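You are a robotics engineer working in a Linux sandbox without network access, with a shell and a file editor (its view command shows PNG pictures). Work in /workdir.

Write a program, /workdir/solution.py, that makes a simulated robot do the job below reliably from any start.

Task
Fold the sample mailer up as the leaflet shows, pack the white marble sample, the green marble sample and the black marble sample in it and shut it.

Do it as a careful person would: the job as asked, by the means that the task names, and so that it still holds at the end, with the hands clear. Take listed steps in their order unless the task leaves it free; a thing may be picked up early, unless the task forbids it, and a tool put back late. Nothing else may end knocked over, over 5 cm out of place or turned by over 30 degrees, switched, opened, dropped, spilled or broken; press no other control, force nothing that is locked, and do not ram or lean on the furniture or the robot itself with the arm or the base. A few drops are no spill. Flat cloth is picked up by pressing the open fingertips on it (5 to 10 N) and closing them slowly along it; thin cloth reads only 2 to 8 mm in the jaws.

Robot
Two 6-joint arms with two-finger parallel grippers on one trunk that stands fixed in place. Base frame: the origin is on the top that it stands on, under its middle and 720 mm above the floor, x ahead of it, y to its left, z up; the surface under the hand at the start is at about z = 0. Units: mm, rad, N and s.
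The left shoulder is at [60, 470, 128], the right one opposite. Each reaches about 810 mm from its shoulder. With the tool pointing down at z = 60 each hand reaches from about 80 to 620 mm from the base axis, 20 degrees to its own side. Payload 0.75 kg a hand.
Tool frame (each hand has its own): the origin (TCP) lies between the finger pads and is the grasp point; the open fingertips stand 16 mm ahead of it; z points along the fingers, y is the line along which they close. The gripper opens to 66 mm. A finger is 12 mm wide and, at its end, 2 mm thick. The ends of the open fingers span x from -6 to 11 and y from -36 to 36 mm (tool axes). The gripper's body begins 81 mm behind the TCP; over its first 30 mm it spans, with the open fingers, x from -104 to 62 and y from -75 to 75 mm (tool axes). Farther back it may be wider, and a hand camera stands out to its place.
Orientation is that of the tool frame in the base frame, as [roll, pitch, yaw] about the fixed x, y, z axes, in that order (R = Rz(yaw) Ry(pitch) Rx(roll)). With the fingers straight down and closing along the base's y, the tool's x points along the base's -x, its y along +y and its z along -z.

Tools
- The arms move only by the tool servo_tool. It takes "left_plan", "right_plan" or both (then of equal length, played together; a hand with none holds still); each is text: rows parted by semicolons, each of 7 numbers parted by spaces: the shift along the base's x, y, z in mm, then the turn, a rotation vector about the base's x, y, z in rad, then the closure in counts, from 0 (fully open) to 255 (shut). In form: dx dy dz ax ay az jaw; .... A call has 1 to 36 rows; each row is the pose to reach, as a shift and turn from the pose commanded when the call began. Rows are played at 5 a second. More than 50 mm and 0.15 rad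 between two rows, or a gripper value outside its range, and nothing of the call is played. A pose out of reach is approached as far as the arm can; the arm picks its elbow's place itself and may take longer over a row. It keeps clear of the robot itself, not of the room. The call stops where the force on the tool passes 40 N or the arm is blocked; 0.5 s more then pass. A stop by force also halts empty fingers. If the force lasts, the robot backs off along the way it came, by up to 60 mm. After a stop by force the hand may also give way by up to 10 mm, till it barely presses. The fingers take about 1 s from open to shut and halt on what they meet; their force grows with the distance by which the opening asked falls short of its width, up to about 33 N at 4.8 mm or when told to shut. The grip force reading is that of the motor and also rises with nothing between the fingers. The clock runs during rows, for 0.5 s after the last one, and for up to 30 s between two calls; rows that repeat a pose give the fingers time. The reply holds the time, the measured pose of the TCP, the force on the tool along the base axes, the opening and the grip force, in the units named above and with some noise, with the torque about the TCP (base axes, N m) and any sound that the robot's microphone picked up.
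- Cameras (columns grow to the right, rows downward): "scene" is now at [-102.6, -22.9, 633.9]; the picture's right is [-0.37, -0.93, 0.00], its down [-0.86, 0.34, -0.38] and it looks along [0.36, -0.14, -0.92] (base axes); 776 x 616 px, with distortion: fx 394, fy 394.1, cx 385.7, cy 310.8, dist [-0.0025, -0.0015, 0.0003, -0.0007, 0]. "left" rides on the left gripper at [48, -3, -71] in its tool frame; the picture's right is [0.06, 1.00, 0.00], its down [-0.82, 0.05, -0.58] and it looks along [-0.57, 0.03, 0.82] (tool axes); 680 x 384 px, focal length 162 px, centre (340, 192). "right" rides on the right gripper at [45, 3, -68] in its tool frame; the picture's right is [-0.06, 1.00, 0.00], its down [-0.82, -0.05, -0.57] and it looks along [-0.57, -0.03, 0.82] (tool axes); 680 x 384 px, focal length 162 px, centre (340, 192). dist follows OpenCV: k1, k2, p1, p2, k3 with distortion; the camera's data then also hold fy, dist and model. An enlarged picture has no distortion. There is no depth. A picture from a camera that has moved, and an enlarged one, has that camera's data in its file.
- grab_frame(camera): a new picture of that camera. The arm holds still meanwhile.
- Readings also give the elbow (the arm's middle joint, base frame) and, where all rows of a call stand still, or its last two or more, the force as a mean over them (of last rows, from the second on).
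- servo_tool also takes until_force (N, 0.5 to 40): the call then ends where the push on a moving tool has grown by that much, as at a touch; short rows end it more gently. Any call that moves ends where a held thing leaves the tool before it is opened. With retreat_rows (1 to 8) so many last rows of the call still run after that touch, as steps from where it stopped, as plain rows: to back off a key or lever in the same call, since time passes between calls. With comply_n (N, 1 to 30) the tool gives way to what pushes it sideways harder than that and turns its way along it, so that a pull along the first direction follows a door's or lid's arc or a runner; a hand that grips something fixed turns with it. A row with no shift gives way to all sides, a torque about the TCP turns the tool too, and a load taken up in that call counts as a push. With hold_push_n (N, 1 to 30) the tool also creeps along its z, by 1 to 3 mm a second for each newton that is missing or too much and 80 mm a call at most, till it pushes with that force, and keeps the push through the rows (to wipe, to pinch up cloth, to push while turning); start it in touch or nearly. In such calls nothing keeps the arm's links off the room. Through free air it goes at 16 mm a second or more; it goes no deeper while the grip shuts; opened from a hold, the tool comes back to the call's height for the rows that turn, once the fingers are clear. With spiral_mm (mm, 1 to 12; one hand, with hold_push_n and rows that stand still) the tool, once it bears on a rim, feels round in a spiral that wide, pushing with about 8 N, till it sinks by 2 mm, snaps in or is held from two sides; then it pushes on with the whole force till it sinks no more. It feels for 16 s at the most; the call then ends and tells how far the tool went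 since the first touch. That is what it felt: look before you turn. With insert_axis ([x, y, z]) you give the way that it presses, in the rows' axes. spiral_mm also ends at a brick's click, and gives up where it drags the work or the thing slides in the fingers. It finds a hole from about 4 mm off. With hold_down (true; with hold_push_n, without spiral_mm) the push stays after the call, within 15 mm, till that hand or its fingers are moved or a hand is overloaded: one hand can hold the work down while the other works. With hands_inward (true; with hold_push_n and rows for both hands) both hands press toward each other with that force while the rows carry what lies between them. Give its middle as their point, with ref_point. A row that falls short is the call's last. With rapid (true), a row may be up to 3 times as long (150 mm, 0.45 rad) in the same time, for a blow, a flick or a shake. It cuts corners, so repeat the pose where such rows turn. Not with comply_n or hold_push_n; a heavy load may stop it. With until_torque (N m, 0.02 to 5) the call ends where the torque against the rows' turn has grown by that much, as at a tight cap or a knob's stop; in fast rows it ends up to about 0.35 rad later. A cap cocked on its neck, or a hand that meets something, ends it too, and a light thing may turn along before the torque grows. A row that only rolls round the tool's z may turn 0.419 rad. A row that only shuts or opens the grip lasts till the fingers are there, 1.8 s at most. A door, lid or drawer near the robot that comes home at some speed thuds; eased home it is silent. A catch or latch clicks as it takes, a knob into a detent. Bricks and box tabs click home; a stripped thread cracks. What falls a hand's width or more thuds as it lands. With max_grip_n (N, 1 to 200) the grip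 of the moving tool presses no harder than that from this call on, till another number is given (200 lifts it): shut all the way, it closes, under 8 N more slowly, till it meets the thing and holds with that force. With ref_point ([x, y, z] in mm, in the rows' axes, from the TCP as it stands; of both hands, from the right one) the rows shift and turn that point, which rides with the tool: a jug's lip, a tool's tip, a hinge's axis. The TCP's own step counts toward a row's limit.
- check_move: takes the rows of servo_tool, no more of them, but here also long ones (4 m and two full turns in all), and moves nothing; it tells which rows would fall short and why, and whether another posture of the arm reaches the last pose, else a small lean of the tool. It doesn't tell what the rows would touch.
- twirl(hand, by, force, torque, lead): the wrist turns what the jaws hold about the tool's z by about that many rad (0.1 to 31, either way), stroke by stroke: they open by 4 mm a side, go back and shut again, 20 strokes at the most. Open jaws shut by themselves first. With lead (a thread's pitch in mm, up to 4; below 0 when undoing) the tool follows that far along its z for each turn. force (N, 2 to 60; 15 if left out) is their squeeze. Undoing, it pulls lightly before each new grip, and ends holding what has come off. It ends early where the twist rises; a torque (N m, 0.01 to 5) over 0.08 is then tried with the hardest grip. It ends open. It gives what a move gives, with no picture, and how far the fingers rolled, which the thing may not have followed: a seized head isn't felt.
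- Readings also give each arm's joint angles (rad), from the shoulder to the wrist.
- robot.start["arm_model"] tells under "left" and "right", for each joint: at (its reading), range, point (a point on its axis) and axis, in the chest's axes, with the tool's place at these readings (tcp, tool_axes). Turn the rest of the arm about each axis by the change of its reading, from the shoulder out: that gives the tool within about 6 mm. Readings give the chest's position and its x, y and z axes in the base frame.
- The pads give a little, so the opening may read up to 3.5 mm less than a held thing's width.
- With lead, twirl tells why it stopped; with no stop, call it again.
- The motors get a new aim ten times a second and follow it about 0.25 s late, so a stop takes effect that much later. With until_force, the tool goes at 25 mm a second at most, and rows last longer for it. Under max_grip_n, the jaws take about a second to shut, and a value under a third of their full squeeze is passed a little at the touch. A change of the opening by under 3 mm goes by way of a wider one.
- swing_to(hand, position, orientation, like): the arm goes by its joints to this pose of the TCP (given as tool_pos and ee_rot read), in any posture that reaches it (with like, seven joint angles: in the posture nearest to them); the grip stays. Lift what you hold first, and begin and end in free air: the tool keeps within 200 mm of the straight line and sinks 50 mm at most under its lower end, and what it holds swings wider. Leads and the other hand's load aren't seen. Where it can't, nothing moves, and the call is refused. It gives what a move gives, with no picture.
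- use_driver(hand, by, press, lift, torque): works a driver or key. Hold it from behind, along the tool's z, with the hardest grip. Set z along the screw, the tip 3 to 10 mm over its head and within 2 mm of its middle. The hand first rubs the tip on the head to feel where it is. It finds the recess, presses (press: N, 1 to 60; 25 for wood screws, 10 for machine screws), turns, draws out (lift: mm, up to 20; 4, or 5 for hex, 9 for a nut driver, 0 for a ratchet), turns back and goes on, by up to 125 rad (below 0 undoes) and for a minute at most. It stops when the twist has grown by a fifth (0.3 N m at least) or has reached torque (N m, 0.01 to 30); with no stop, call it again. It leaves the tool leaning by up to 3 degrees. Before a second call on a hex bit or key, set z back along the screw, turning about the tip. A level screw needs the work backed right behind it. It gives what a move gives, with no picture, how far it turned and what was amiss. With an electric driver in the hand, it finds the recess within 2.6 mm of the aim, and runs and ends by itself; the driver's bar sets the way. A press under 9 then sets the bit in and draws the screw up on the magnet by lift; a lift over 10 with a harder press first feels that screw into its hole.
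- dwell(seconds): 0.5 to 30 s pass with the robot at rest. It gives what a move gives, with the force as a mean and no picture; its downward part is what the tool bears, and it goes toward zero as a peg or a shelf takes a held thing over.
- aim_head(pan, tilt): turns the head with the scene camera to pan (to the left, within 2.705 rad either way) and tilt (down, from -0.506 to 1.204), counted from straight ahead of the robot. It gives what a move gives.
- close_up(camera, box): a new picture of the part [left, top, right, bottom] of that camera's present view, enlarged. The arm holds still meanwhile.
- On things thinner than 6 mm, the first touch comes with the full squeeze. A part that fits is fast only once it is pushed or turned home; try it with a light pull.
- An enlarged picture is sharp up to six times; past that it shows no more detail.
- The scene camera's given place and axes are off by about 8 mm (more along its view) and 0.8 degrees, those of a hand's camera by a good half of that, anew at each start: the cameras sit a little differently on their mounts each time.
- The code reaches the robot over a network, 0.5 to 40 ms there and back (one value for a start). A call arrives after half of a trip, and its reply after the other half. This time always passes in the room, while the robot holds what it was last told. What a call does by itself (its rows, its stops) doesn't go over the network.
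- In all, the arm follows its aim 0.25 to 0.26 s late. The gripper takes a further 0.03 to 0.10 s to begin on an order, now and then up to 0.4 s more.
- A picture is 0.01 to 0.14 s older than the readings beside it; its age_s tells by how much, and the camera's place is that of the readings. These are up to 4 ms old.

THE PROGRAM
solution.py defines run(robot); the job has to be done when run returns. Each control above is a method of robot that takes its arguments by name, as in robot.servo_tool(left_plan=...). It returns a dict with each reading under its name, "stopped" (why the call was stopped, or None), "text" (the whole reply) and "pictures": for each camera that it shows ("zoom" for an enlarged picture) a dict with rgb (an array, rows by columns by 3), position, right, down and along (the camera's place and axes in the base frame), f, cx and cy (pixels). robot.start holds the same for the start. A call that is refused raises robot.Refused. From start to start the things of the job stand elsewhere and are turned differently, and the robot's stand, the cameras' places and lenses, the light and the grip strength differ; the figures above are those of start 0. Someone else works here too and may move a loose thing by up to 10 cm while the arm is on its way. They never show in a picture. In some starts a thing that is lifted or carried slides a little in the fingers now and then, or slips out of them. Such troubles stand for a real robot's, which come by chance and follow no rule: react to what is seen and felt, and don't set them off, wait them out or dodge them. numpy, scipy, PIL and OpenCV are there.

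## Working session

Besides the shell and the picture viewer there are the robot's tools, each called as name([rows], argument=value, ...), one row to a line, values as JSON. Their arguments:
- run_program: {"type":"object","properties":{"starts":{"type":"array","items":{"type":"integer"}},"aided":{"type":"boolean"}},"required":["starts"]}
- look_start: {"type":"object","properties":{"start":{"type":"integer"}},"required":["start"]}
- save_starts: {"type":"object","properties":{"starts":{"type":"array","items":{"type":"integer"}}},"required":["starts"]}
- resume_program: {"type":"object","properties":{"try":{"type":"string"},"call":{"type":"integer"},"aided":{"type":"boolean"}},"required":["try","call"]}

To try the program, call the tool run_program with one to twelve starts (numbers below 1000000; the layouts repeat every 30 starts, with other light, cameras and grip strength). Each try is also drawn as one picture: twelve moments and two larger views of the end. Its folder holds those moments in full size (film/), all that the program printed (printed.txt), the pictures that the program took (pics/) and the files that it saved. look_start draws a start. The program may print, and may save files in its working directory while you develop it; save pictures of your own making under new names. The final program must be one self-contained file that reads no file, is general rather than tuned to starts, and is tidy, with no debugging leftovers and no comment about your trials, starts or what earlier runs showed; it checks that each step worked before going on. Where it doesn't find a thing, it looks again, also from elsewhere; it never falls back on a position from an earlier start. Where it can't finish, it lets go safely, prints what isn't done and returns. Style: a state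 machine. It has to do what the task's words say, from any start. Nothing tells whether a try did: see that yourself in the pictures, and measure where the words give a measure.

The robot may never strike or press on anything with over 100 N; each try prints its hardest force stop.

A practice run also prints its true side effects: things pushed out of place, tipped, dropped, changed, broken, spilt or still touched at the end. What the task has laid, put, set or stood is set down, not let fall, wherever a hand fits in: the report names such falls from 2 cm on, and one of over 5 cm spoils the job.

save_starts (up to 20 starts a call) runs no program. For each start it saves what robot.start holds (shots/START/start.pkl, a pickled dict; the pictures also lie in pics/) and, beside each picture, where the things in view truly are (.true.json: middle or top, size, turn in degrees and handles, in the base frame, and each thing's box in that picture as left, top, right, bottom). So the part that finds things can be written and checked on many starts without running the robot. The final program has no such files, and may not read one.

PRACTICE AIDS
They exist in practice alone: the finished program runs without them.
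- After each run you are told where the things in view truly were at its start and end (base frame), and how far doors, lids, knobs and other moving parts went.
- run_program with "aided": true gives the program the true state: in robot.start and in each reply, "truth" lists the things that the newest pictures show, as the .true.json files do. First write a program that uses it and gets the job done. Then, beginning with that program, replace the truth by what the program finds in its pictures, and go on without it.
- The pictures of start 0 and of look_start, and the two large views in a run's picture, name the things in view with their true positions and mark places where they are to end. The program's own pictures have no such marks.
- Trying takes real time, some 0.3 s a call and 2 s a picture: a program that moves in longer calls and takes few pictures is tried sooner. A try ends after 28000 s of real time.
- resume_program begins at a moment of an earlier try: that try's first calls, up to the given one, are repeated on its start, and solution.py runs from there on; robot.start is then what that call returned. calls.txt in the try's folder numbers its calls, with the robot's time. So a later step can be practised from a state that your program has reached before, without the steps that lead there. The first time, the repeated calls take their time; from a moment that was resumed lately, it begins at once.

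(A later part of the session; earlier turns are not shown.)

```bash
cd /workdir; cat src/d_seeing.py src/f_moves.py
```

```text
# ---------------------------------------------------------------- finding things

def on_table(eye, points):
    """Where the lines from the eye through the points meet the table."""
    return eye[:2] + (points[..., :2] - eye[:2]) / np.maximum(1 - points[..., 2:] / eye[2], .05)


class Chart:
    """A picture laid out on the table's plane, with x along its rows and y down its columns."""

    def __init__(self, view, low, high, scale, wood=None):
        self.eye, self.low, self.scale = view.at, vec(*low), scale
        x, y = np.meshgrid(*(np.arange(a, b, scale) for a, b in zip(low, high)))
        self.places = np.dstack([x, y, 0 * x])
        pixels = view.pixels(self.places)
        self.seen = view.inside(pixels, 1) & ((self.places - view.at) @ view.axes[:, 2] > 10)
        self.rgb = sample(view.rgb.astype(np.float32), pixels)
        red, green, blue = cv2.split(cv2.GaussianBlur(np.log(self.rgb + 4), (0, 0), .8))
        tints = np.dstack([red - blue, green - (red + blue) / 2, red])
        self.wood = self.wood_among(tints[self.seen]) if wood is None else wood
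        self.warmth, self.greenness, self.light = np.moveaxis(tints - self.wood, 2, 0).astype(np.float32)

    @staticmethod
    def wood_among(tints):
        """The commonest warm tint."""
        warm = tints[tints[:, 0] > np.percentile(tints[:, 0], 90) - .25]
        wood = np.median(warm[warm[:, 1] < np.median(warm[:, 1])], 0)
        for _ in range(4):
            wood = np.median(warm[(np.abs(warm - wood)[:, :2] < (.09, .035)).all(1)], 0)
        return wood

    def greyness(self):
        """From -1 on wood and card to 1 on grey, black, white or green things."""
        return np.clip((-self.warmth - .15) / .07 + np.maximum(-self.light - .5, 0) / .12, -1, 1) * self.seen

    def card(self):
        """From -1 on wood and on white things to 1 on card; 0 where the robot or a dark thing hides the table."""
        card = np.clip((.15 * self.warmth + self.greenness - .029) / .017, -1, 1)
        grey = np.clip(self.greyness(), 0, 1)
        return (card * (1 - grey) - grey * (self.light > .15)).astype(np.float32) * self.seen

    def cells(self, points):
        """Where the points show in the chart."""
        return (on_table(self.eye, points) - self.low) / self.scale

    def cover(self, solids):
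        """The part of the chart that convex solids cover."""
        mask = np.zeros(self.seen.shape, np.uint8)
        for corners in solids:
            cv2.fillConvexPoly(mask, cv2.convexHull(np.round(16 * self.cells(corners)).astype(np.int32)), 1, shift=4)
        return mask

    def total(self, evidence, solids):
        """The evidence summed over what the solids cover, in square millimetres."""
        mask = self.cover(solids)
        return cv2.mean(evidence, mask)[0] * cv2.countNonZero(mask) * self.scale ** 2

    def sweep(self, evidence, solids, about):
        """For each cell, the evidence summed over what the solids would cover if `about` were moved there."""
        mask = self.cover(solids)
        anchor = np.round(self.cells(about)).astype(int)
        left, top, width, height = cv2.boundingRect(np.vstack([cv2.findNonZero(mask)[:, 0], anchor]).astype(np.int32))
        return self.scale ** 2 * cv2.filter2D(evidence, -1, mask[top:top + height, left:left + width].astype(np.float32),
                                              anchor=(int(anchor[0] - left), int(anchor[1] - top)),
                                              borderType=cv2.BORDER_CONSTANT)


def climb(score, spread, rounds):
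    """The step from zero at which the score is highest, found by an evolution strategy."""
    random = np.random.default_rng(0)
    step, scatter = np.zeros(len(spread)), np.diag(np.square(spread, dtype=float))
    for _ in range(rounds):
        tries = random.multivariate_normal(np.zeros(len(step)), scatter, 14)
        tries = np.vstack([tries, -tries])
        best = tries[np.argsort([-score(step + each) for each in tries])[:7]]
        step, scatter = step + best.mean(0), .68 * scatter + .32 * best.T @ best / len(best)
    return step


def search_mailer(chart, mailer, yaws):
    """The mailer, folded as it is, at the place in the whole chart that it fits best."""
    evidence, middle = chart.card(), chart.places.mean((0, 1))
    best = -np.inf, None
    for yaw in yaws:
        sums = chart.sweep(evidence, Mailer(Frame(*middle[:2], yaw), mailer.angles).solids(), middle)
        cell = np.unravel_index(sums.argmax(), sums.shape)
        best = max(best, (sums[cell], Frame(*chart.places[cell][:2], yaw)), key=lambda found: found[0])
    return Mailer(best[1], mailer.angles)


def fit_mailer(chart, mailer, creases, spread=3.):
    """Fit the mailer's place and its creases, each named with the angles between which it may stand.

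    Returns the mailer and the area of it that lies where the chart shows bare table.
    """
    evidence, names = chart.card(), list(creases)

    def score(step):
        return chart.total(evidence, mailer.changed(names, step).solids()) - 1.5 * np.abs(step[3:]).sum()

    for rounds in (10, 26):
        for k, (name, (low, high)) in enumerate(creases.items()):
            steps = np.outer(np.r_[0, np.arange(low, high + 1, 4) - mailer.angles[name]], np.eye(3 + len(names))[3 + k])
            mailer = mailer.changed(names, max(steps, key=score))
        mailer = mailer.changed(names, climb(score, [spread, spread, spread / 3] + [2.5] * len(names), rounds))
        spread = 1.5
    bare = (cv2.GaussianBlur(evidence, (0, 0), 1.5) < -.5) & (chart.greyness() < 0) & (chart.cover(mailer.solids()) > 0)
    return mailer, cv2.countNonZero(cv2.erode(bare.astype(np.uint8), np.ones((3, 3)))) * chart.scale ** 2


def colour_of(chart, frame):
    """Which of the three samples lies at the frame."""
    mask = chart.cover([frame.world(SAMPLE * (.92, .85, 1))]) > 0
    if np.percentile(chart.greenness[mask], 65) > .085:
        return 'green'
    return 'white' if np.percentile(chart.light[mask], 30) > -.25 else 'black'


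def find_samples(chart, count, doubt=0):
    """The things in the chart that have a sample's outline, best first, each as (fit, colour, frame).

    The fit is 1 for a grey outline with clear table all round it, and 0 where the two look alike.
    `doubt` is by how much the camera's height may be off.
    """
    evidence, middle = chart.greyness() + ~chart.seen * np.float32(.5), chart.places.mean((0, 1))
    halo = SAMPLE * (42 / 35, 24.5 / 17.5, 1)

    def contrast(measure, frame, lift=0):
        solids = [[frame.world(solid) + lift * UP] for solid in (SAMPLE, halo)]
        inner, outer = map(measure, solids)
        area, whole = (chart.cover(solid).sum() * chart.scale ** 2 + 1e-6 for solid in solids)
        return (inner / area - (outer - inner) / (whole - area + 1e-6)) / 2

    def fit(frame, step):
        return contrast(lambda solids: chart.total(evidence, solids), frame.moved(step), step[3]) - (step[3] / 70) ** 2

    yaws = np.arange(0, 180, 12)
    fits = np.array([contrast(lambda solids: chart.sweep(evidence, solids, middle), Frame(*middle[:2], yaw))
                     for yaw in yaws])
    best, found = fits.max(0), []
    for _ in range(count):
        cell = np.unravel_index(best.argmax(), best.shape)
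        if best[cell] < .35:
            break
        best[np.linalg.norm(chart.places - chart.places[cell], axis=2) < 38] = 0
        frame = Frame(*chart.places[cell][:2], yaws[fits[:, cell[0], cell[1]].argmax()])
        step = climb(lambda each: fit(frame, each), [3, 3, 5, doubt], 14 + doubt)
        found.append((fit(frame, step), colour_of(chart, frame.moved(step)), frame.moved(step)))
    return sorted(found, key=lambda each: -each[0])


class Eyes:
    """The cameras, with what has been learnt about the scene camera's mount."""
    PANS, TILT = (0, -.35, .35), 1.1
    TABLE = (-200, -640), (620, 440)

    def __init__(self, body):
        self.body, self.shift, self.twist = body, np.zeros(3), np.eye(3)
        self.view = self.wood = self.pan = None

    def scene_view(self, picture):
        given = View(picture)
        return View(picture, given.at + given.axes @ self.shift, given.axes @ self.twist)

    def overview(self, pan=0):
        """A chart of the whole table."""
        if pan != self.pan:
            self.body.call('aim_head', pan=pan, tilt=self.TILT)
        self.pan, self.view = pan, self.scene_view(self.body.picture('scene'))
        chart = Chart(self.view, *self.TABLE, 4)
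        self.wood = chart.wood
        return chart

    def close_view(self, points, pan=0):
        """An enlarged picture of the part of the scene in which the points lie."""
        if pan != self.pan:
            self.overview(pan)
        size, pixels = vec(*self.view.rgb.shape[1::-1]) - 1, self.view.pixels(points)
        half = size * min(.5, (np.ptp(pixels, axis=0) / size).max() / 2 + .015)
        middle = np.clip((pixels.min(0) + pixels.max(0)) / 2, half, size - half)
        reply = self.body.call('close_up', camera='scene', box=[int(x) for x in (*(middle - half), *(middle + half))])
        return self.scene_view(reply['pictures']['zoom'])

    def close_chart(self, points, scale, pan=0):
        view = self.close_view(points, pan)
        flat = on_table(view.at, points)
        return Chart(view, flat.min(0) - 10, flat.max(0) + 10, scale, self.wood)

    def hand_chart(self, hand, points, scale):
        view = hand_view(self.body.arms[hand], self.body.picture(hand))
        flat = on_table(view.at, points)
        return Chart(view, flat.min(0), flat.max(0), scale)

    def level(self, blank):
        """Learn the scene camera's height and tilt from the flat blank. Returns the blank's place."""
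        view = self.close_view(blank.world(slab(1.1 * OUTLINE, CARD)))
        fitted, blank, agree = level_camera(view, blank, (22, 12, 6, 3, 2, 2))
        if agree < 120:
            raise Failed('the edges of the blank are not to be seen')
        given = View(view.picture)
        self.shift, self.twist = (fitted.at - given.at) @ given.axes, given.axes.T @ fitted.axes
        self.view = self.scene_view(self.view.picture)
        return blank

    def grey_area(self, corners):
        """How many square millimetres within the corners show marble rather than card or wood."""
        chart = self.close_chart(corners, 1.5)
        return chart.total((chart.warmth < -.12).astype(np.float32), [corners])

    def samples(self, colours):
        """Where the samples of these colours lie. Those not seen at once are sought with the head turned."""
        found = {}
        for pan in self.PANS:
            for fit, colour, frame in find_samples(self.close_chart(block(-70, 590, -300, 380), 2, pan), 10):
                if fit > .74 and colour in colours:
                    found.setdefault(colour, frame)
            if len(found) == len(colours):
                return found
        raise Failed('the %s sample is not to be seen' % ' and the '.join(set(colours) - set(found)))


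# ---------------------------------------------------------------- poses at the mailer

HOME = {'left': Pose((230, 400, 200), DOWN), 'right': Pose((280, -420, 230), DOWN)}
RIM_Z, LID_LENGTH, LID_AT = 59.5, TUCK_U - LID_U, 59.


def from_side(hand, lean, roll, toward=-90):
    """Axes of a hand that leans in from its own side of the mailer; the right hand mirrors the left."""
    return leaning(lean, toward, roll) if hand == 'left' else leaning(lean, -toward, 180 - roll)


def beside(hand, u, v, z):
    """A point on the hand's own side of the mailer."""
    return vec(u, SIDE[hand] * v, z)


def sweep(first, last, steps):
    return np.linspace(first, last, steps + 1)[1:]


class Crease:
    """A crease seen along its length. Its panel folds from flat toward the heading `inward`."""

    def __init__(self, u, v, inward, z=CARD / 2):
        self.at, self.inward = vec(u, v, z), vec(cos(inward), sin(inward), 0)

    def along(self, angle):
        return UP * sin(angle) - self.inward * cos(angle)

    def facing(self, angle):
        return UP * cos(angle) + self.inward * sin(angle)

    def point(self, radius, angle, ahead=0):
        return self.at + radius * self.along(angle) + ahead * self.facing(angle)


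class Lever:
    """One hand's lower fingertip on arcs about a crease. The other hand, if it presses down, braces against it."""

    def __init__(self, body, frame, hand, crease, axes, gap=OPEN, brace=.5):
        self.body, self.frame, self.hand, self.crease = body, frame, hand, crease
        self.axes, self.gap, self.brace, self.offset = axes, gap, brace, np.zeros(3)

    def pose(self, radius, angle, inward=0, onward=0, ahead=0):
        """The fingertip at a place on the arc, pushing toward the crease and onward round it."""
        upper = self.axes[:, 1] * np.sign(self.axes[2, 1])
        return Pose(self.crease.point(radius, angle, ahead) + self.gap / 2 * upper + self.offset, self.axes,
                    self.gap, onward * self.crease.facing(angle) - inward * self.crease.along(angle))

    def follow(self, places, **manner):
        paths = {self.hand: [self.pose(*place) for place in places]}
        holder = self.body.arms[OTHER[self.hand]].goal
        if self.brace and holder.push[2] < 0:
            paths[OTHER[self.hand]] = [Pose(push=holder.push[2] * UP - self.brace * pose.push * (1, 1, 0))
                                       for pose in paths[self.hand]]
        self.body.move(self.frame, **paths, **manner)

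    def pry_up(self, length, force, radius, angle):
        """Catch the flat panel's edge and lift it, then slip under the panel and raise it to the angle."""
        self.body.travel(self.frame, 60, **{self.hand: self.pose(length + 3.5, 0, ahead=14)})
        self.body.move(self.frame, step=5, **{self.hand: self.pose(length + 3.5, 0, ahead=2)})
        self.body.touch_down(self.hand)
        self.offset = (self.body.arms[self.hand].at - self.pose(length, 0).at) * UP
        self.follow([(length + 3.5, 0, 4, -3.5), (length, 0, force, -4), (length, 0, force, -2)], step=2, linger=1)
        self.follow([(length, a, force, 3 * min(a / 14, 1)) for a in sweep(0, 32, 12)], step=4)
        self.follow([(length, 32), (length + 10, 32), (length + 12, 8), (length + 10, 1, 0, -1)], step=8)
        self.follow([(length + 5, 1, 0, -1), (length - 7, 2)], step=4)
        self.body.press(OTHER[self.hand], 12)
        self.follow([(np.interp(a, (0, 40), (length - 7, radius)), a, 2 * max(0, 1 - a / 60),
                      np.interp(a, (0, 14, 30, 60), (0, 2, 2, .8))) for a in sweep(0, angle, angle // 6)], step=6)


def ear_pose(hand, end, angle, force=0):
    """The shut fingertips behind an ear that stands at the angle. `end` is -1 at the front and 1 at the back."""
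    along, behind = beside(hand, -end * sin(angle), cos(angle), 0), beside(hand, end * cos(angle), sin(angle), 0)
    radius = np.interp(angle, (0, 90, 140), (34, 42, 32 if end > 0 else 40))
    axes = from_side(hand, 50, 0, np.interp(angle, (0, 60), (-98, -86))) if end > 0 else from_side(hand, 48, 165, -98)
    return Pose(beside(hand, end * WALL_U, EAR_V, 29 if end > 0 else 18) + radius * along + (3.5 + 4 * abs(cos(angle))) * behind,
                axes, SHUT, -force * behind)


def front_wall_pose(hand, inward=0, gap=SHUT):
    """The fingers on both faces of the front wall."""
    return Pose(beside(hand, inward - WALL_U, 48, 34), from_side(hand, 16, 90), gap)


def straddle(hand, v, z, lean, gap, push=(0, 0)):
    """The hand across its side wall, with the inner fingertip at v and z."""
    return Pose(beside(hand, -15, v + gap / 2 * cos(lean), z - gap / 2 * sin(lean)), from_side(hand, lean, 180),
                gap, beside(hand, 0, *push))


def rolling_pose(hand, angle):
    """The inner finger on the side wall's inner half, turned so far from upright; the outer finger backs the wall."""
    radius, behind = np.interp(angle, (0, 90, 180), (47, 41, 42)), np.interp(angle, (0, 90), (3, 1.5))
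    v = np.interp(angle, (0, 90), (WALL_V, WALL_V - 7)) - radius * sin(angle) + behind * cos(angle)
    lean = np.interp(angle, (90, 150, 160), (22, 4, 0))
    return straddle(hand, v, RIM_Z + radius * cos(angle) + behind * sin(angle), lean,
                    min(OPEN, (np.interp(angle, (120, 160), (96, 94)) - v) / cos(lean)),
                    (-2 * cos(angle) * (angle < 90), -2 * sin(angle) * (angle < 130)))


def wing_pose(hand, angle, gap, lid_at=LID_AT):
    """The fingers on both faces of a wing of the upright lid."""
    return Pose(beside(hand, lid_at - 27 * sin(angle), WING_V + 27 * cos(angle), 122),
                from_side(hand, 30, -90, angle - 90), gap)


def fork_pose(hand, u, v, gap):
    """The fingers on both faces of the upright lid, from its side."""
    return Pose(beside(hand, u, v, 118), from_side(hand, 60, 90), gap)


def closing_lean(lid):
    return np.interp(lid, (20, 70), (0, 28))


def closing_pose(hand, lid, tuck, radius, slack=0):
    """One fingertip on the lid and the other on the tuck flap, so far from the crease between them."""
    hinge = Crease(WALL_U + 2, SIDE[hand] * 8, 180, RIM_Z)
    edge = Crease(*hinge.point(LID_LENGTH, 90 + lid)[:2], 180, hinge.point(LID_LENGTH, 90 + lid)[2])
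    on_tuck, lean = edge.point(radius, 90 + lid + tuck, -1.5), closing_lean(lid)
    across, normal = vec(cos(lean), 0, sin(lean)), -hinge.facing(90 + lid)
    gap = ((edge.at - on_tuck) @ normal + 1.5) / (across @ normal) + slack
    return Pose(on_tuck + gap / 2 * across, rot_y(-lean) @ from_side(hand, 20, -90), gap)


def opening_for(frame, others):
    """How wide the fingers may stand round the sample at the frame without meeting the other samples."""
    points = [frame.local(point) for other in others for point in other.world(SAMPLE_RIM)]
    return float(np.clip(2 * (min([99] + [abs(v) for u, v, _ in points if abs(u) < 20]) - 11), 46, 58))


def sample_grip(pitch=7, bank=0):
    """The hold on a sample, in the sample's frame."""
    return Pose((-4, 0, 5), rot_x(bank) @ leaning(pitch, 0, 90))


def above(pose, height):
    return Pose(pose.at + height * UP, pose.axes, pose.gap)


def short_of(pose, distance):
    return Pose(pose.at - distance * pose.axes[:, 2], pose.axes, pose.gap)
```

```bash
cd /workdir; cat src/a_base.py src/e_room.py
```

```text
"""Fold the sample mailer, pack the three marble samples in it and shut it.

Units are mm, N and, unless a name says otherwise, degrees. The mailer's frame has its origin under the
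middle of the base panel, with u toward the lid, v to the left and z up.
"""
import re

import cv2
import numpy as np
from scipy.spatial.transform import Rotation

HANDS = ('left', 'right')
SIDE = {'left': 1, 'right': -1}
OTHER = {'left': 'right', 'right': 'left'}
UP, DOWN = np.array([0., 0., 1.]), np.diag([-1., 1., -1.])
OPEN, SHUT = 66., 0.
TIP_AHEAD, WRIST_BEHIND = 16., 216.
SLIDING_FRICTION = .55


class Failed(Exception):
    """A step did not work."""


# ---------------------------------------------------------------- geometry

def vec(*values):
    return np.array(values, float)


def turn(rotvec):
    return cv2.Rodrigues(np.asarray(rotvec, float))[0]


def turn_of(matrix):
    return Rotation.from_matrix(matrix).as_rotvec()


def rot_x(angle):
    return turn([np.radians(angle), 0, 0])


def rot_y(angle):
    return turn([0, np.radians(angle), 0])


def rot_z(angle):
    return turn([0, 0, np.radians(angle)])


def cos(angle):
    return np.cos(np.radians(angle))


def sin(angle):
    return np.sin(np.radians(angle))


def wrap(angle, period=360):
    return (angle + period / 2) % period - period / 2


def norm(vector):
    return float(np.linalg.norm(vector))


def leaning(lean, toward, roll=0):
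    """Tool axes whose fingers point down and, by `lean`, toward the heading `toward`.

    With no roll the fingers close in the plane of the lean.
    """
    return rot_z(toward) @ rot_y(-lean) @ rot_z(roll + 90) @ DOWN


class Frame:
    """A place on the table."""

    def __init__(self, x=0., y=0., yaw=0.):
        self.x, self.y, self.yaw = x, y, yaw
        self.origin, self.axes = vec(x, y, 0), rot_z(yaw)

    def world(self, points):
        return np.asarray(points, float) @ self.axes.T + self.origin

    def local(self, points):
        return (np.asarray(points, float) - self.origin) @ self.axes

    def moved(self, step):
        return Frame(self.x + step[0], self.y + step[1], self.yaw + step[2])

    def step_to(self, goal):
        return vec(goal.x - self.x, goal.y - self.y, wrap(goal.yaw - self.yaw))

    def near(self, goal, distance, angle=180):
        step = self.step_to(goal)
        return norm(step[:2]) <= distance and abs(step[2]) <= angle


# ---------------------------------------------------------------- arms

class Pose:
    """Where the point between the fingertips is to be, the opening, and the force it is to put forth."""

    def __init__(self, at=None, axes=None, gap=None, push=(0, 0, 0)):
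        self.at = None if at is None else np.array(at, float)
        self.axes, self.gap, self.push = axes, gap, np.array(push, float)

    def after(self, last, frame):
        return Pose(last.at if self.at is None else frame.world(self.at),
                    last.axes if self.axes is None else frame.axes @ self.axes,
                    last.gap if self.gap is None else self.gap, frame.axes @ self.push)

    def toward(self, goal, share):
        return Pose(self.at + share * (goal.at - self.at),
                    turn(share * turn_of(goal.axes @ self.axes.T)) @ self.axes,
                    self.gap + share * (goal.gap - self.gap), self.push + share * (goal.push - self.push))


class Arm:
    """An arm's kinematics, its calibration and what it was last told."""
    JOINTS = [0, 1, 3, 4, 5, 6]
    STIFFNESS = vec(72, 200, 130, 40, 110, 10)

    def __init__(self, hand, start):
        model, chest = start['arm_model'][hand], vec(0, 0, 128)
        self.hand = hand
        self.zero = np.array(model['at'])[self.JOINTS]
        self.range = np.array(model['range'])[self.JOINTS]
        self.points = np.array(model['point'])[self.JOINTS] + chest
        self.shafts = np.array(model['axis'])[self.JOINTS]
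        self.shafts /= np.linalg.norm(self.shafts, axis=1)[:, None]
        self.tcp = np.array(model['tcp']) + chest
        self.tool = Rotation.from_matrix(np.array(model['tool_axes']).T).as_matrix()
        self.joint_error, self.shift, self.mount = np.zeros(6), np.zeros(3), np.zeros(6)
        self.heading = np.zeros(6)
        self.read(start)
        self.rebase(self.gap)

    def read(self, reply):
        key = self.hand + '_'
        self.read_at = vec(*reply[key + 'tool_pos'])
        self.read_axes = Rotation.from_euler('xyz', reply[key + 'ee_rot']).as_matrix()
        self.joints = np.array(reply[key + 'joint angles'])[self.JOINTS]
        self.force, self.torque = vec(*reply[key + 'contact_force']), vec(*reply[key + 'ft_torque'])
        self.gap = reply[key + 'finger_gap']
        self.correct()

    def correct(self):
        """Work out where the fingertips truly are."""
        at, axes, _ = self.forward(self.joints)
        true_at, true_axes, _ = self.forward(self.joints + self.joint_error)
        self.axes = true_axes @ axes.T @ self.read_axes
        self.at = self.read_at + true_at - at + self.shift + TIP_AHEAD * self.axes[:, 2]

    def adopt(self, shift):
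        """Take the fingertips to be so far from where they were thought to be."""
        self.shift = self.shift + shift
        self.goal = Pose(self.goal.at + shift, self.goal.axes, self.goal.gap)
        self.correct()

    def rebase(self, gap):
        """Take the measured pose as the commanded one, as the robot does after a stop."""
        self.told = self.read_at, self.read_axes
        self.goal = Pose(self.at, self.axes, gap)
        self.bias = np.zeros(6)
        self.unsure = True

    def forward(self, joints):
        axes, offset, points, shafts = np.eye(3), np.zeros(3), [], []
        for point, shaft, angle in zip(self.points, self.shafts, joints - self.zero):
            points.append(axes @ point + offset)
            shafts.append(axes @ shaft)
            step = turn(shaft * angle)
            offset = axes @ (point - step @ point) + offset
            axes = axes @ step
        at, shafts = axes @ self.tcp + offset, np.array(shafts)
        return at, axes @ self.tool, np.vstack([np.cross(shafts, at - np.array(points)).T, shafts.T])

    def inverse(self, at, axes, joints):
        joints = np.array(joints)
        for _ in range(40):
            now, now_axes, jacobian = self.forward(joints)
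            miss = np.r_[at - now, 200 * cv2.Rodrigues(axes @ now_axes.T)[0].ravel()]
            jacobian[3:] *= 200
            step = np.linalg.solve(jacobian.T @ jacobian + 10 * np.eye(6), jacobian.T @ miss)
            size = np.abs(step).max()
            joints += step * min(1, .3 / max(size, 1e-9))
            if size < 2e-5:
                break
        return joints

    def joints_for(self, pose, near):
        """The joint readings at which the fingertips are truly at the pose."""
        at = pose.at - TIP_AHEAD * pose.axes[:, 2] - self.shift
        return self.inverse(at, pose.axes, near + self.joint_error) - self.joint_error

    def lag(self, joints, heading, push):
        """How far the joints stay behind their aim from weight, friction and a push at the tips."""
        _, axes, jacobian = self.forward(joints)
        lever = -(jacobian[2] + np.cross(jacobian[3:].T, -130 * axes[:, 2])[:, 2])
        rising = vec(-4, .024 * lever[1] - 5.2, 2, .1 * lever[3] - 4, .1 * lever[4] - 2.6, -5)
        falling = vec(4, .086 * lever[1] - 6.9, .029 * lever[2] + 8.8, .1 * lever[3] + 4, .1 * lever[4] + 3, 5)
        torque = jacobian[:3].T @ push + jacobian[3:].T @ np.cross(TIP_AHEAD * axes[:, 2], push)
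        return ((rising + falling + heading * (rising - falling)) / 2 - torque / self.STIFFNESS) * 1e-3

    def aims(self, poses):
        """The poses to command so that the fingertips pass through the given ones."""
        joints = rest = self.inverse(self.read_at, self.read_axes, self.joints)
        aims = []
        for pose in poses:
            joints = self.joints_for(pose, joints)
            moving = np.abs(joints - rest) > .0012
            self.heading = np.where(moving, np.sign(joints - rest), self.heading)
            rest = np.where(moving, joints, rest)
            aims.append(self.forward(joints - self.lag(joints, self.heading, pose.push) + self.bias)[:2])
        return aims

    def posture(self, pose):
        """The joint readings for a pose, with the wrist bent down and no joint wound past half a turn."""
        wrist = pose.at - WRIST_BEHIND * pose.axes[:, 2] - self.shift
        reach = wrist - self.points[0]
        joints = vec(np.arctan2(reach[1], reach[0]) * self.shafts[0, 2], 0, 1.5, 0, 0, 0)
        for _ in range(15):
            at, axes, jacobian = self.forward(joints)
            lever = (TIP_AHEAD - WRIST_BEHIND) * axes[:, 2]
            slopes = jacobian[:3, :3] + np.cross(jacobian[3:, :3].T, lever).T
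            joints[:3] += np.clip(np.linalg.lstsq(slopes, wrist - at - lever, rcond=1e-2)[0], -.25, .25)
        basis = np.c_[jacobian[3:, 3:5], np.cross(*jacobian[3:, 3:5].T)]
        joints[3:] = Rotation.from_matrix(basis.T @ pose.axes @ axes.T @ basis).as_euler('XYX')
        return joints - self.joint_error

    def miss(self):
        """How far each joint is from its goal."""
        now = self.inverse(self.read_at, self.read_axes, self.joints)
        return self.joints_for(self.goal, now) - now

    def reckon_told(self):
        """In free air, recover the commanded pose from the measured one."""
        now = self.inverse(self.read_at, self.read_axes, self.joints)
        self.told = self.forward(now - self.lag(now, self.heading, np.zeros(3)))[:2]
        self.unsure = False

    def after_stop(self):
        """Recover the commanded pose from the measured one and the load on the joints."""
        now = self.inverse(self.read_at, self.read_axes, self.joints)
        self.told = self.forward(now - self.lag(now, np.zeros(6), -self.force))[:2]
        self.bias, self.unsure = np.zeros(6), True


class Body:
    """The robot's two arms, moved in the calibrated frame. A move that is stopped raises Failed."""
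    MAX_ROWS = 28

    def __init__(self, robot):
        self.robot = robot
        self.arms = {hand: Arm(hand, robot.start) for hand in HANDS}
        self.heard = ''

    def call(self, control, **arguments):
        try:
            reply = getattr(self.robot, control)(**arguments)
        except self.robot.Refused as refusal:
            raise Failed('the robot refused %s: %s' % (control, refusal))
        if 'left_tool_pos' in reply:
            for arm in self.arms.values():
                arm.read(reply)
        self.heard += str(reply.get('heard') or '')
        return reply

    def picture(self, camera):
        return self.call('grab_frame', camera=camera)['pictures'][camera]

    def wait(self, seconds):
        self.call('dwell', seconds=seconds)

    def swing(self, hand, pose):
        """Go by the joints through free air; this also fixes the commanded pose."""
        arm = self.arms[hand]
        gap, tcp = arm.goal.gap, pose.at - TIP_AHEAD * pose.axes[:, 2]
        reply = self.call('swing_to', hand=hand, position=list(tcp), like=list(np.insert(arm.posture(pose), 2, 0)),
                          orientation=list(Rotation.from_matrix(pose.axes).as_euler('xyz')))
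        arm.rebase(gap)
        if reply['stopped']:
            raise Failed('the %s arm was stopped on its way' % hand)
        arm.told, arm.goal, arm.unsure = (tcp, pose.axes), Pose(pose.at, pose.axes, gap), False

    def move(self, frame=Frame(), step=35, turn_step=5.5, linger=0, squeeze=None, **paths):
        """Take one hand or both through poses given in the frame, and linger for so many rows at the last."""
        paths = {hand: path if isinstance(path, list) else [path] for hand, path in paths.items()}
        rows = {hand: [] for hand in paths}
        last = {hand: self.arms[hand].goal for hand in paths}
        for poses in zip(*paths.values()):
            goals = {hand: pose.after(last[hand], frame) for hand, pose in zip(paths, poses)}
            count = max(max(norm(goal.at - last[hand].at) / step,
                            np.degrees(norm(turn_of(goal.axes @ last[hand].axes.T))) / turn_step,
                            norm(goal.push - last[hand].push) / 5) for hand, goal in goals.items())
            count = max(1, int(np.ceil(count - 1e-6)))
            for hand, goal in goals.items():
                rows[hand] += [last[hand].toward(goal, (k + 1) / count) for k in range(count)]
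            last = goals
        rows = {hand: poses + [poses[-1]] * linger for hand, poses in rows.items()}
        for k in range(0, len(next(iter(rows.values()))), self.MAX_ROWS):
            self.play({hand: poses[k:k + self.MAX_ROWS] for hand, poses in rows.items()},
                      {'max_grip_n': squeeze} if squeeze else {})

    def play(self, rows, options):
        """Play rows of poses in one call. If the call ends because the fingers lost touch, play the rest anew."""
        aims = {hand: [self.arms[hand].told] + self.arms[hand].aims(poses) for hand, poses in rows.items()}
        plans, sources = {hand + '_plan': [] for hand in rows}, []
        for k in range(len(next(iter(rows.values())))):
            steps = {hand: (aim[k + 1][0] - aim[k][0], turn_of(aim[k + 1][1] @ aim[k][1].T))
                     for hand, aim in aims.items()}
            parts = 1 + int(max(max(norm(shift) / 48, norm(twist) / .14) for shift, twist in steps.values()))
            sources += [k] * parts
            for hand, (shift, twist) in steps.items():
                (at, axes), (from_at, from_axes) = aims[hand][0], aims[hand][k]
                jaw = round(255 * np.clip(1 - rows[hand][k].gap / OPEN, 0, 1))
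                for share in np.arange(1, parts + 1) / parts:
                    row = *(from_at + share * shift - at), *turn_of(turn(share * twist) @ from_axes @ axes.T)
                    plans[hand + '_plan'].append(' '.join('%.4f' % x for x in row) + ' %d' % jaw)
        reply = self.call('servo_tool', **{key: '; '.join(plan) for key, plan in plans.items()}, **options)
        for hand, poses in rows.items():
            self.arms[hand].told, self.arms[hand].goal = aims[hand][-1], poses[-1]
        trouble = reply['stopped']
        for hand, arm in self.arms.items():
            short = hand + ' hand out of reach' in reply['text']
            if reply['stopped'] or short:
                arm.after_stop()
            if short and norm(arm.at - arm.goal.at) > 15:
                trouble = trouble or 'the %s hand fell short' % hand
        if not trouble:
            return
        row = re.search(r'stopped in row (\d+)', reply['text'])
        if 'left the tool' in reply['text'] and row:
            first = max(1, sources[min(int(row[1]), len(sources)) - 1])
            count = sources[-1] + 1 - first
            rest = {hand: rows[hand][first:] if hand in rows else [arm.goal] * count for hand, arm in self.arms.items()}
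            return self.play(rest, options) if count else None
        for arm in self.arms.values():
            arm.goal = Pose(arm.at, arm.axes, SHUT if arm.goal.gap < 1 and arm.gap < 40 else arm.gap)
        raise Failed('a hand was stopped: %s' % trouble)

    def route(self, hand, frame, pose, height):
        """The way to a pose over the given height, with the wrist's joints turning evenly."""
        arm = self.arms[hand]
        goal = pose.after(arm.goal, frame)
        ends = [Pose((*end.at[:2], max(end.at[2], height)), end.axes) for end in (arm.goal, goal)]
        first, last = arm.joints_for(ends[0], arm.joints), arm.posture(ends[1])
        way = [Pose(ends[0].at)]
        for share in np.linspace(0, 1, 7)[1:]:
            axes = arm.forward(first + share * (last - first) + arm.joint_error)[1]
            way.append(Pose(ends[0].at + share * (ends[1].at - ends[0].at), axes, goal.gap))
        return way + [Pose(goal.at, goal.axes)]

    def travel(self, frame=Frame(), height=0, exact=True, **poses):
        """Take one hand or both through free air to poses given in the frame."""
        self.move(step=45, turn_step=7, **{hand: self.route(hand, frame, pose, height) for hand, pose in poses.items()})
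        if exact:
            self.settle(*poses)

    def settle(self, *hands, within=1.2):
        """In free air, take out what the joints' friction has left of the way."""
        for attempt in range(3):
            off = [hand for hand in hands if norm(self.arms[hand].at - self.arms[hand].goal.at) > within]
            for hand in hands:
                arm = self.arms[hand]
                if arm.unsure or (hand in off and norm(arm.at - arm.goal.at) > 4):
                    arm.reckon_told()
                    arm.bias = np.zeros(6)
                elif hand in off and attempt:
                    arm.bias += np.clip(.7 * arm.miss(), -.015, .015)
            if not off:
                break
            self.move(**{hand: Pose() for hand in off})
        for hand in hands:
            self.arms[hand].bias = np.zeros(6)

    def touch_down(self, *hands):
        """Sink until the fingertips, or what they hold, bear on something."""
        sinking = [self.arms[hand] for hand in hands]
        for _ in range(18):
            heights = {arm: arm.at[2] for arm in sinking}
            self.move(**{arm.hand: Pose(arm.goal.at - 2.5 * UP) for arm in sinking})
            for arm, height in heights.items():
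                if arm.force[2] > np.interp(height - arm.at[2], (1, 2.5), (5, 16)):
                    arm.goal = Pose((*arm.goal.at[:2], arm.at[2]), arm.goal.axes, arm.goal.gap)
                    sinking.remove(arm)
            if not sinking:
                return
        raise Failed('the fingers met nothing to bear on')

    def press(self, hand, force):
        """Press down where the fingertips are."""
        arm = self.arms[hand]
        self.move(linger=1, **{hand: Pose((*arm.goal.at[:2], arm.at[2]), push=-force * UP)})

    def rub(self, force, **goals):
        """Slide to poses while pressing down, at whatever height the fingertips have met the table."""
        paths = {}
        for hand, goal in goals.items():
            arm = self.arms[hand]
            way = vec(*(goal.at - arm.goal.at)[:2], 0)
            push = force * (SLIDING_FRICTION * way / max(norm(way), 3) - UP)
            paths[hand] = [Pose(vec(*arm.goal.at[:2], arm.at[2]) + share * way, axes, push=push)
                           for share, axes in ((.2, None), (1, goal.axes))]
        self.move(step=12, **paths)

    def lift(self, height, *hands):
        """Stop pressing and rise by so much."""
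        self.move(**{hand: [Pose(), Pose(self.arms[hand].goal.at + height * UP)] for hand in hands})

    def draw_back(self, hand, distance):
        """Retreat along the fingers."""
        goal = self.arms[hand].goal
        self.move(**{hand: Pose(goal.at - distance * goal.axes[:, 2])})


# ---------------------------------------------------------------- room on the table

POLE, MOUNT = 30., 190.
HAND_CORNERS = np.array([(x, y, -97) for x in (-30, 30) for y in (-75, -35, 0, 35, 75)]
                        + [(x, y, -100) for x in (-104, -70, 62) for y in (-25, 25)] + [(0, 0, -WRIST_BEHIND)], float)
GRIPS = np.array([(u, side * v, 0) for side in (1, -1) for u, v in (
    (0, 182), (0, 117), (-30, 55), (30, 55), (40, 0), (85, 60), (-85, 60), (150, 50), (195, 50), (178, 100),
    (250, 40), (85, 112), (-85, 112))], float)


def lattice(low_u, high_u, low_v, high_v):
    return [(u, v, 0) for u in np.linspace(low_u, high_u, 2 + (high_u - low_u) // 25)
            for v in np.linspace(low_v, high_v, 2 + (high_v - low_v) // 25)]


BLANK_RIM = slab(rim(OUTLINE, 20, 5)[0], 0)[::2]
ROOM_FOR_WALLS = np.vstack([BLANK_RIM, lattice(280, 420, 0, 60)])
ROOM_FOR_SIDES = np.array(lattice(-60, 60, -215, 215) + lattice(-60, 0, 215, 350) + lattice(60, 160, -200, 130))


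class Room:
    """How far each place on the table is from the things that have no part in the job."""

    def __init__(self, chart, solids, arms):
        self.low, self.scale = chart.low, chart.scale
        own = cv2.dilate(chart.cover(solids), np.ones((9, 9))) > 0
        for arm in arms.values():
            own |= np.linalg.norm(chart.places[..., :2] - arm.points[0][:2], axis=2) < MOUNT
        x, y = chart.places[..., 0], chart.places[..., 1]
        own |= (x < -25) | (y < -480) | (x < 70) & (y < 170)
        taken = ((chart.greyness() > 0) | (chart.card() > 0) | ~chart.seen) & ~own
        taken = cv2.morphologyEx(taken.astype(np.uint8), cv2.MORPH_OPEN, np.ones((3, 3)))
        taken = cv2.morphologyEx(taken, cv2.MORPH_CLOSE, np.ones((5, 5)))
        outside, inside = (cv2.distanceTransform(mask, cv2.DIST_L2, 5) for mask in (1 - taken, taken))
        self.distance = (outside - inside) * chart.scale

    def clearance(self, points):
        cells = np.round((points[..., :2] - self.low) / self.scale).astype(int)
        cells = np.clip(cells, 0, np.array(self.distance.shape[::-1]) - 1)
        return self.distance[cells[..., 1], cells[..., 0]]

    def crowding(self, points, margin=12):
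        """By how much the points come nearer to other things than the margin."""
        return max(0., margin - float(self.clearance(points).min()))

    def place_for(self, points, wish, shifts):
        """The place near the wished one at which the points are clear of other things."""
        steps = [vec(x, y, yaw) for x in shifts[0] for y in shifts[1] for yaw in shifts[2]]
        return wish.moved(min(steps, key=lambda step: 8 * self.crowding(wish.moved(step).world(points))
                              + norm(step * (1, 1, 3))))

    def parking(self):
        """Three free places for the samples, side by side and left of where the mailer is folded."""
        spots = [Frame(x, 266, 90) for x in (-2, 58, 118)]
        return [self.place_for(SAMPLE * (1, 1.6, 0), spot, ([0], range(-16, 25, 8), [0])) for spot in spots]

    def middle(self, others):
        """A free place between the arms, away from the other places given."""
        spots = [Frame(x, y) for x in range(200, 301, 25) for y in range(-10, 91, 25)]
        return max(spots, key=lambda spot: min(110, self.clearance(spot.origin),
                                               *(norm(spot.origin - other.origin) for other in others))
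                   - .1 * norm(spot.origin - (230, 40, 0)))

    def strain(self, arm, pose):
        """0 for a pose that the arm takes with ease; more near its joints' ends, the robot's pole or other things."""
        joints = arm.posture(pose)
        at, axes, _ = arm.forward(joints + arm.joint_error)
        miss = norm(at + arm.shift + TIP_AHEAD * axes[:, 2] - pose.at)
        spare = min((joints - arm.range[:, 0]).min(), (arm.range[:, 1] - joints).min())
        stretch = norm((pose.at - WRIST_BEHIND * pose.axes[:, 2] - arm.points[0])[:2])
        corners = pose.at + HAND_CORNERS @ pose.axes.T
        from_pole = np.linalg.norm(corners[:, :2], axis=1).min() - POLE
        return (10 * max(0, miss - 2) + 150 * max(0, .3 - spare) + max(0, stretch - 550) + max(0, 35 - from_pole)
                + .25 * self.crowding(corners, 0))

    def way_for_blank(self, arms, start, goal):
        """The next place to slide the blank to: the goal, or one from which it gets there past other things."""
        def cost(stops):
            legs = list(zip(stops, stops[1:]))
            if not all(grips_for(arms, *leg) for leg in legs):
                return np.inf
            swept = np.array([frame.world(BLANK_RIM) for leg in legs for frame in between(*leg, 8)[1:]])
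            turned_alone = sum(abs(a.step_to(b)[2]) for a, b in legs if len(grips_for(arms, a, b)) < 2)
            return 10 * self.crowding(swept) + 5 * turned_alone + sum(60 + norm(a.step_to(b) * (1, 1, 2)) for a, b in legs)

        ways = [[start, goal]] + [[start, Frame(x, y, start.yaw + share * start.step_to(goal)[2]), goal]
                                  for x in range(60, 261, 40) for y in range(-170, 1, 40) for share in (0, .35, .7)
                                  if not start.near(Frame(x, y), 35) or share]
        return min(ways, key=cost)[1]


def between(start, goal, steps):
    return [start.moved(share * start.step_to(goal)) for share in np.linspace(0, 1, steps + 1)]


def grips_for(arms, start, goal):
    """Where on the flat blank each hand should press to slide it: two hands if they can, else the right one."""
    ways = np.array([frame.world(GRIPS) for frame in between(start, goal, 4)])[..., :2]
    usable = {}
    for hand, arm in arms.items():
        shoulder = arm.points[0][:2]
        reach = np.linalg.norm(ways - shoulder, axis=-1)
        nearest = np.clip((shoulder - ways) @ shoulder / reach ** 2, 0, 1)[..., None] * (ways - shoulder) + shoulder
        usable[hand] = np.flatnonzero(((reach > 230) & (reach < 570) & (np.linalg.norm(nearest, axis=-1) > 105)
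                                       & (np.linalg.norm(ways, axis=-1) > 135) & (ways[..., 0] > -30)).all(0))
    lefts, rights = (ways[..., 1][:, usable[hand]] for hand in HANDS)
    apart = (lefts[:, :, None] - rights[:, None, :]).min(0)
    if (apart > 190).any():
        left, right = np.unravel_index(np.where(apart > 190, np.abs(apart - 260), np.inf).argmin(), apart.shape)
        return {'left': GRIPS[usable['left'][left]], 'right': GRIPS[usable['right'][right]]}
    central = [grip for grip in GRIPS[usable['right']] if norm(grip - (40, 0, 0)) < 130]
    return {'right': min(central, key=lambda grip: norm(grip - (40, 0, 0)))} if central else {}
```

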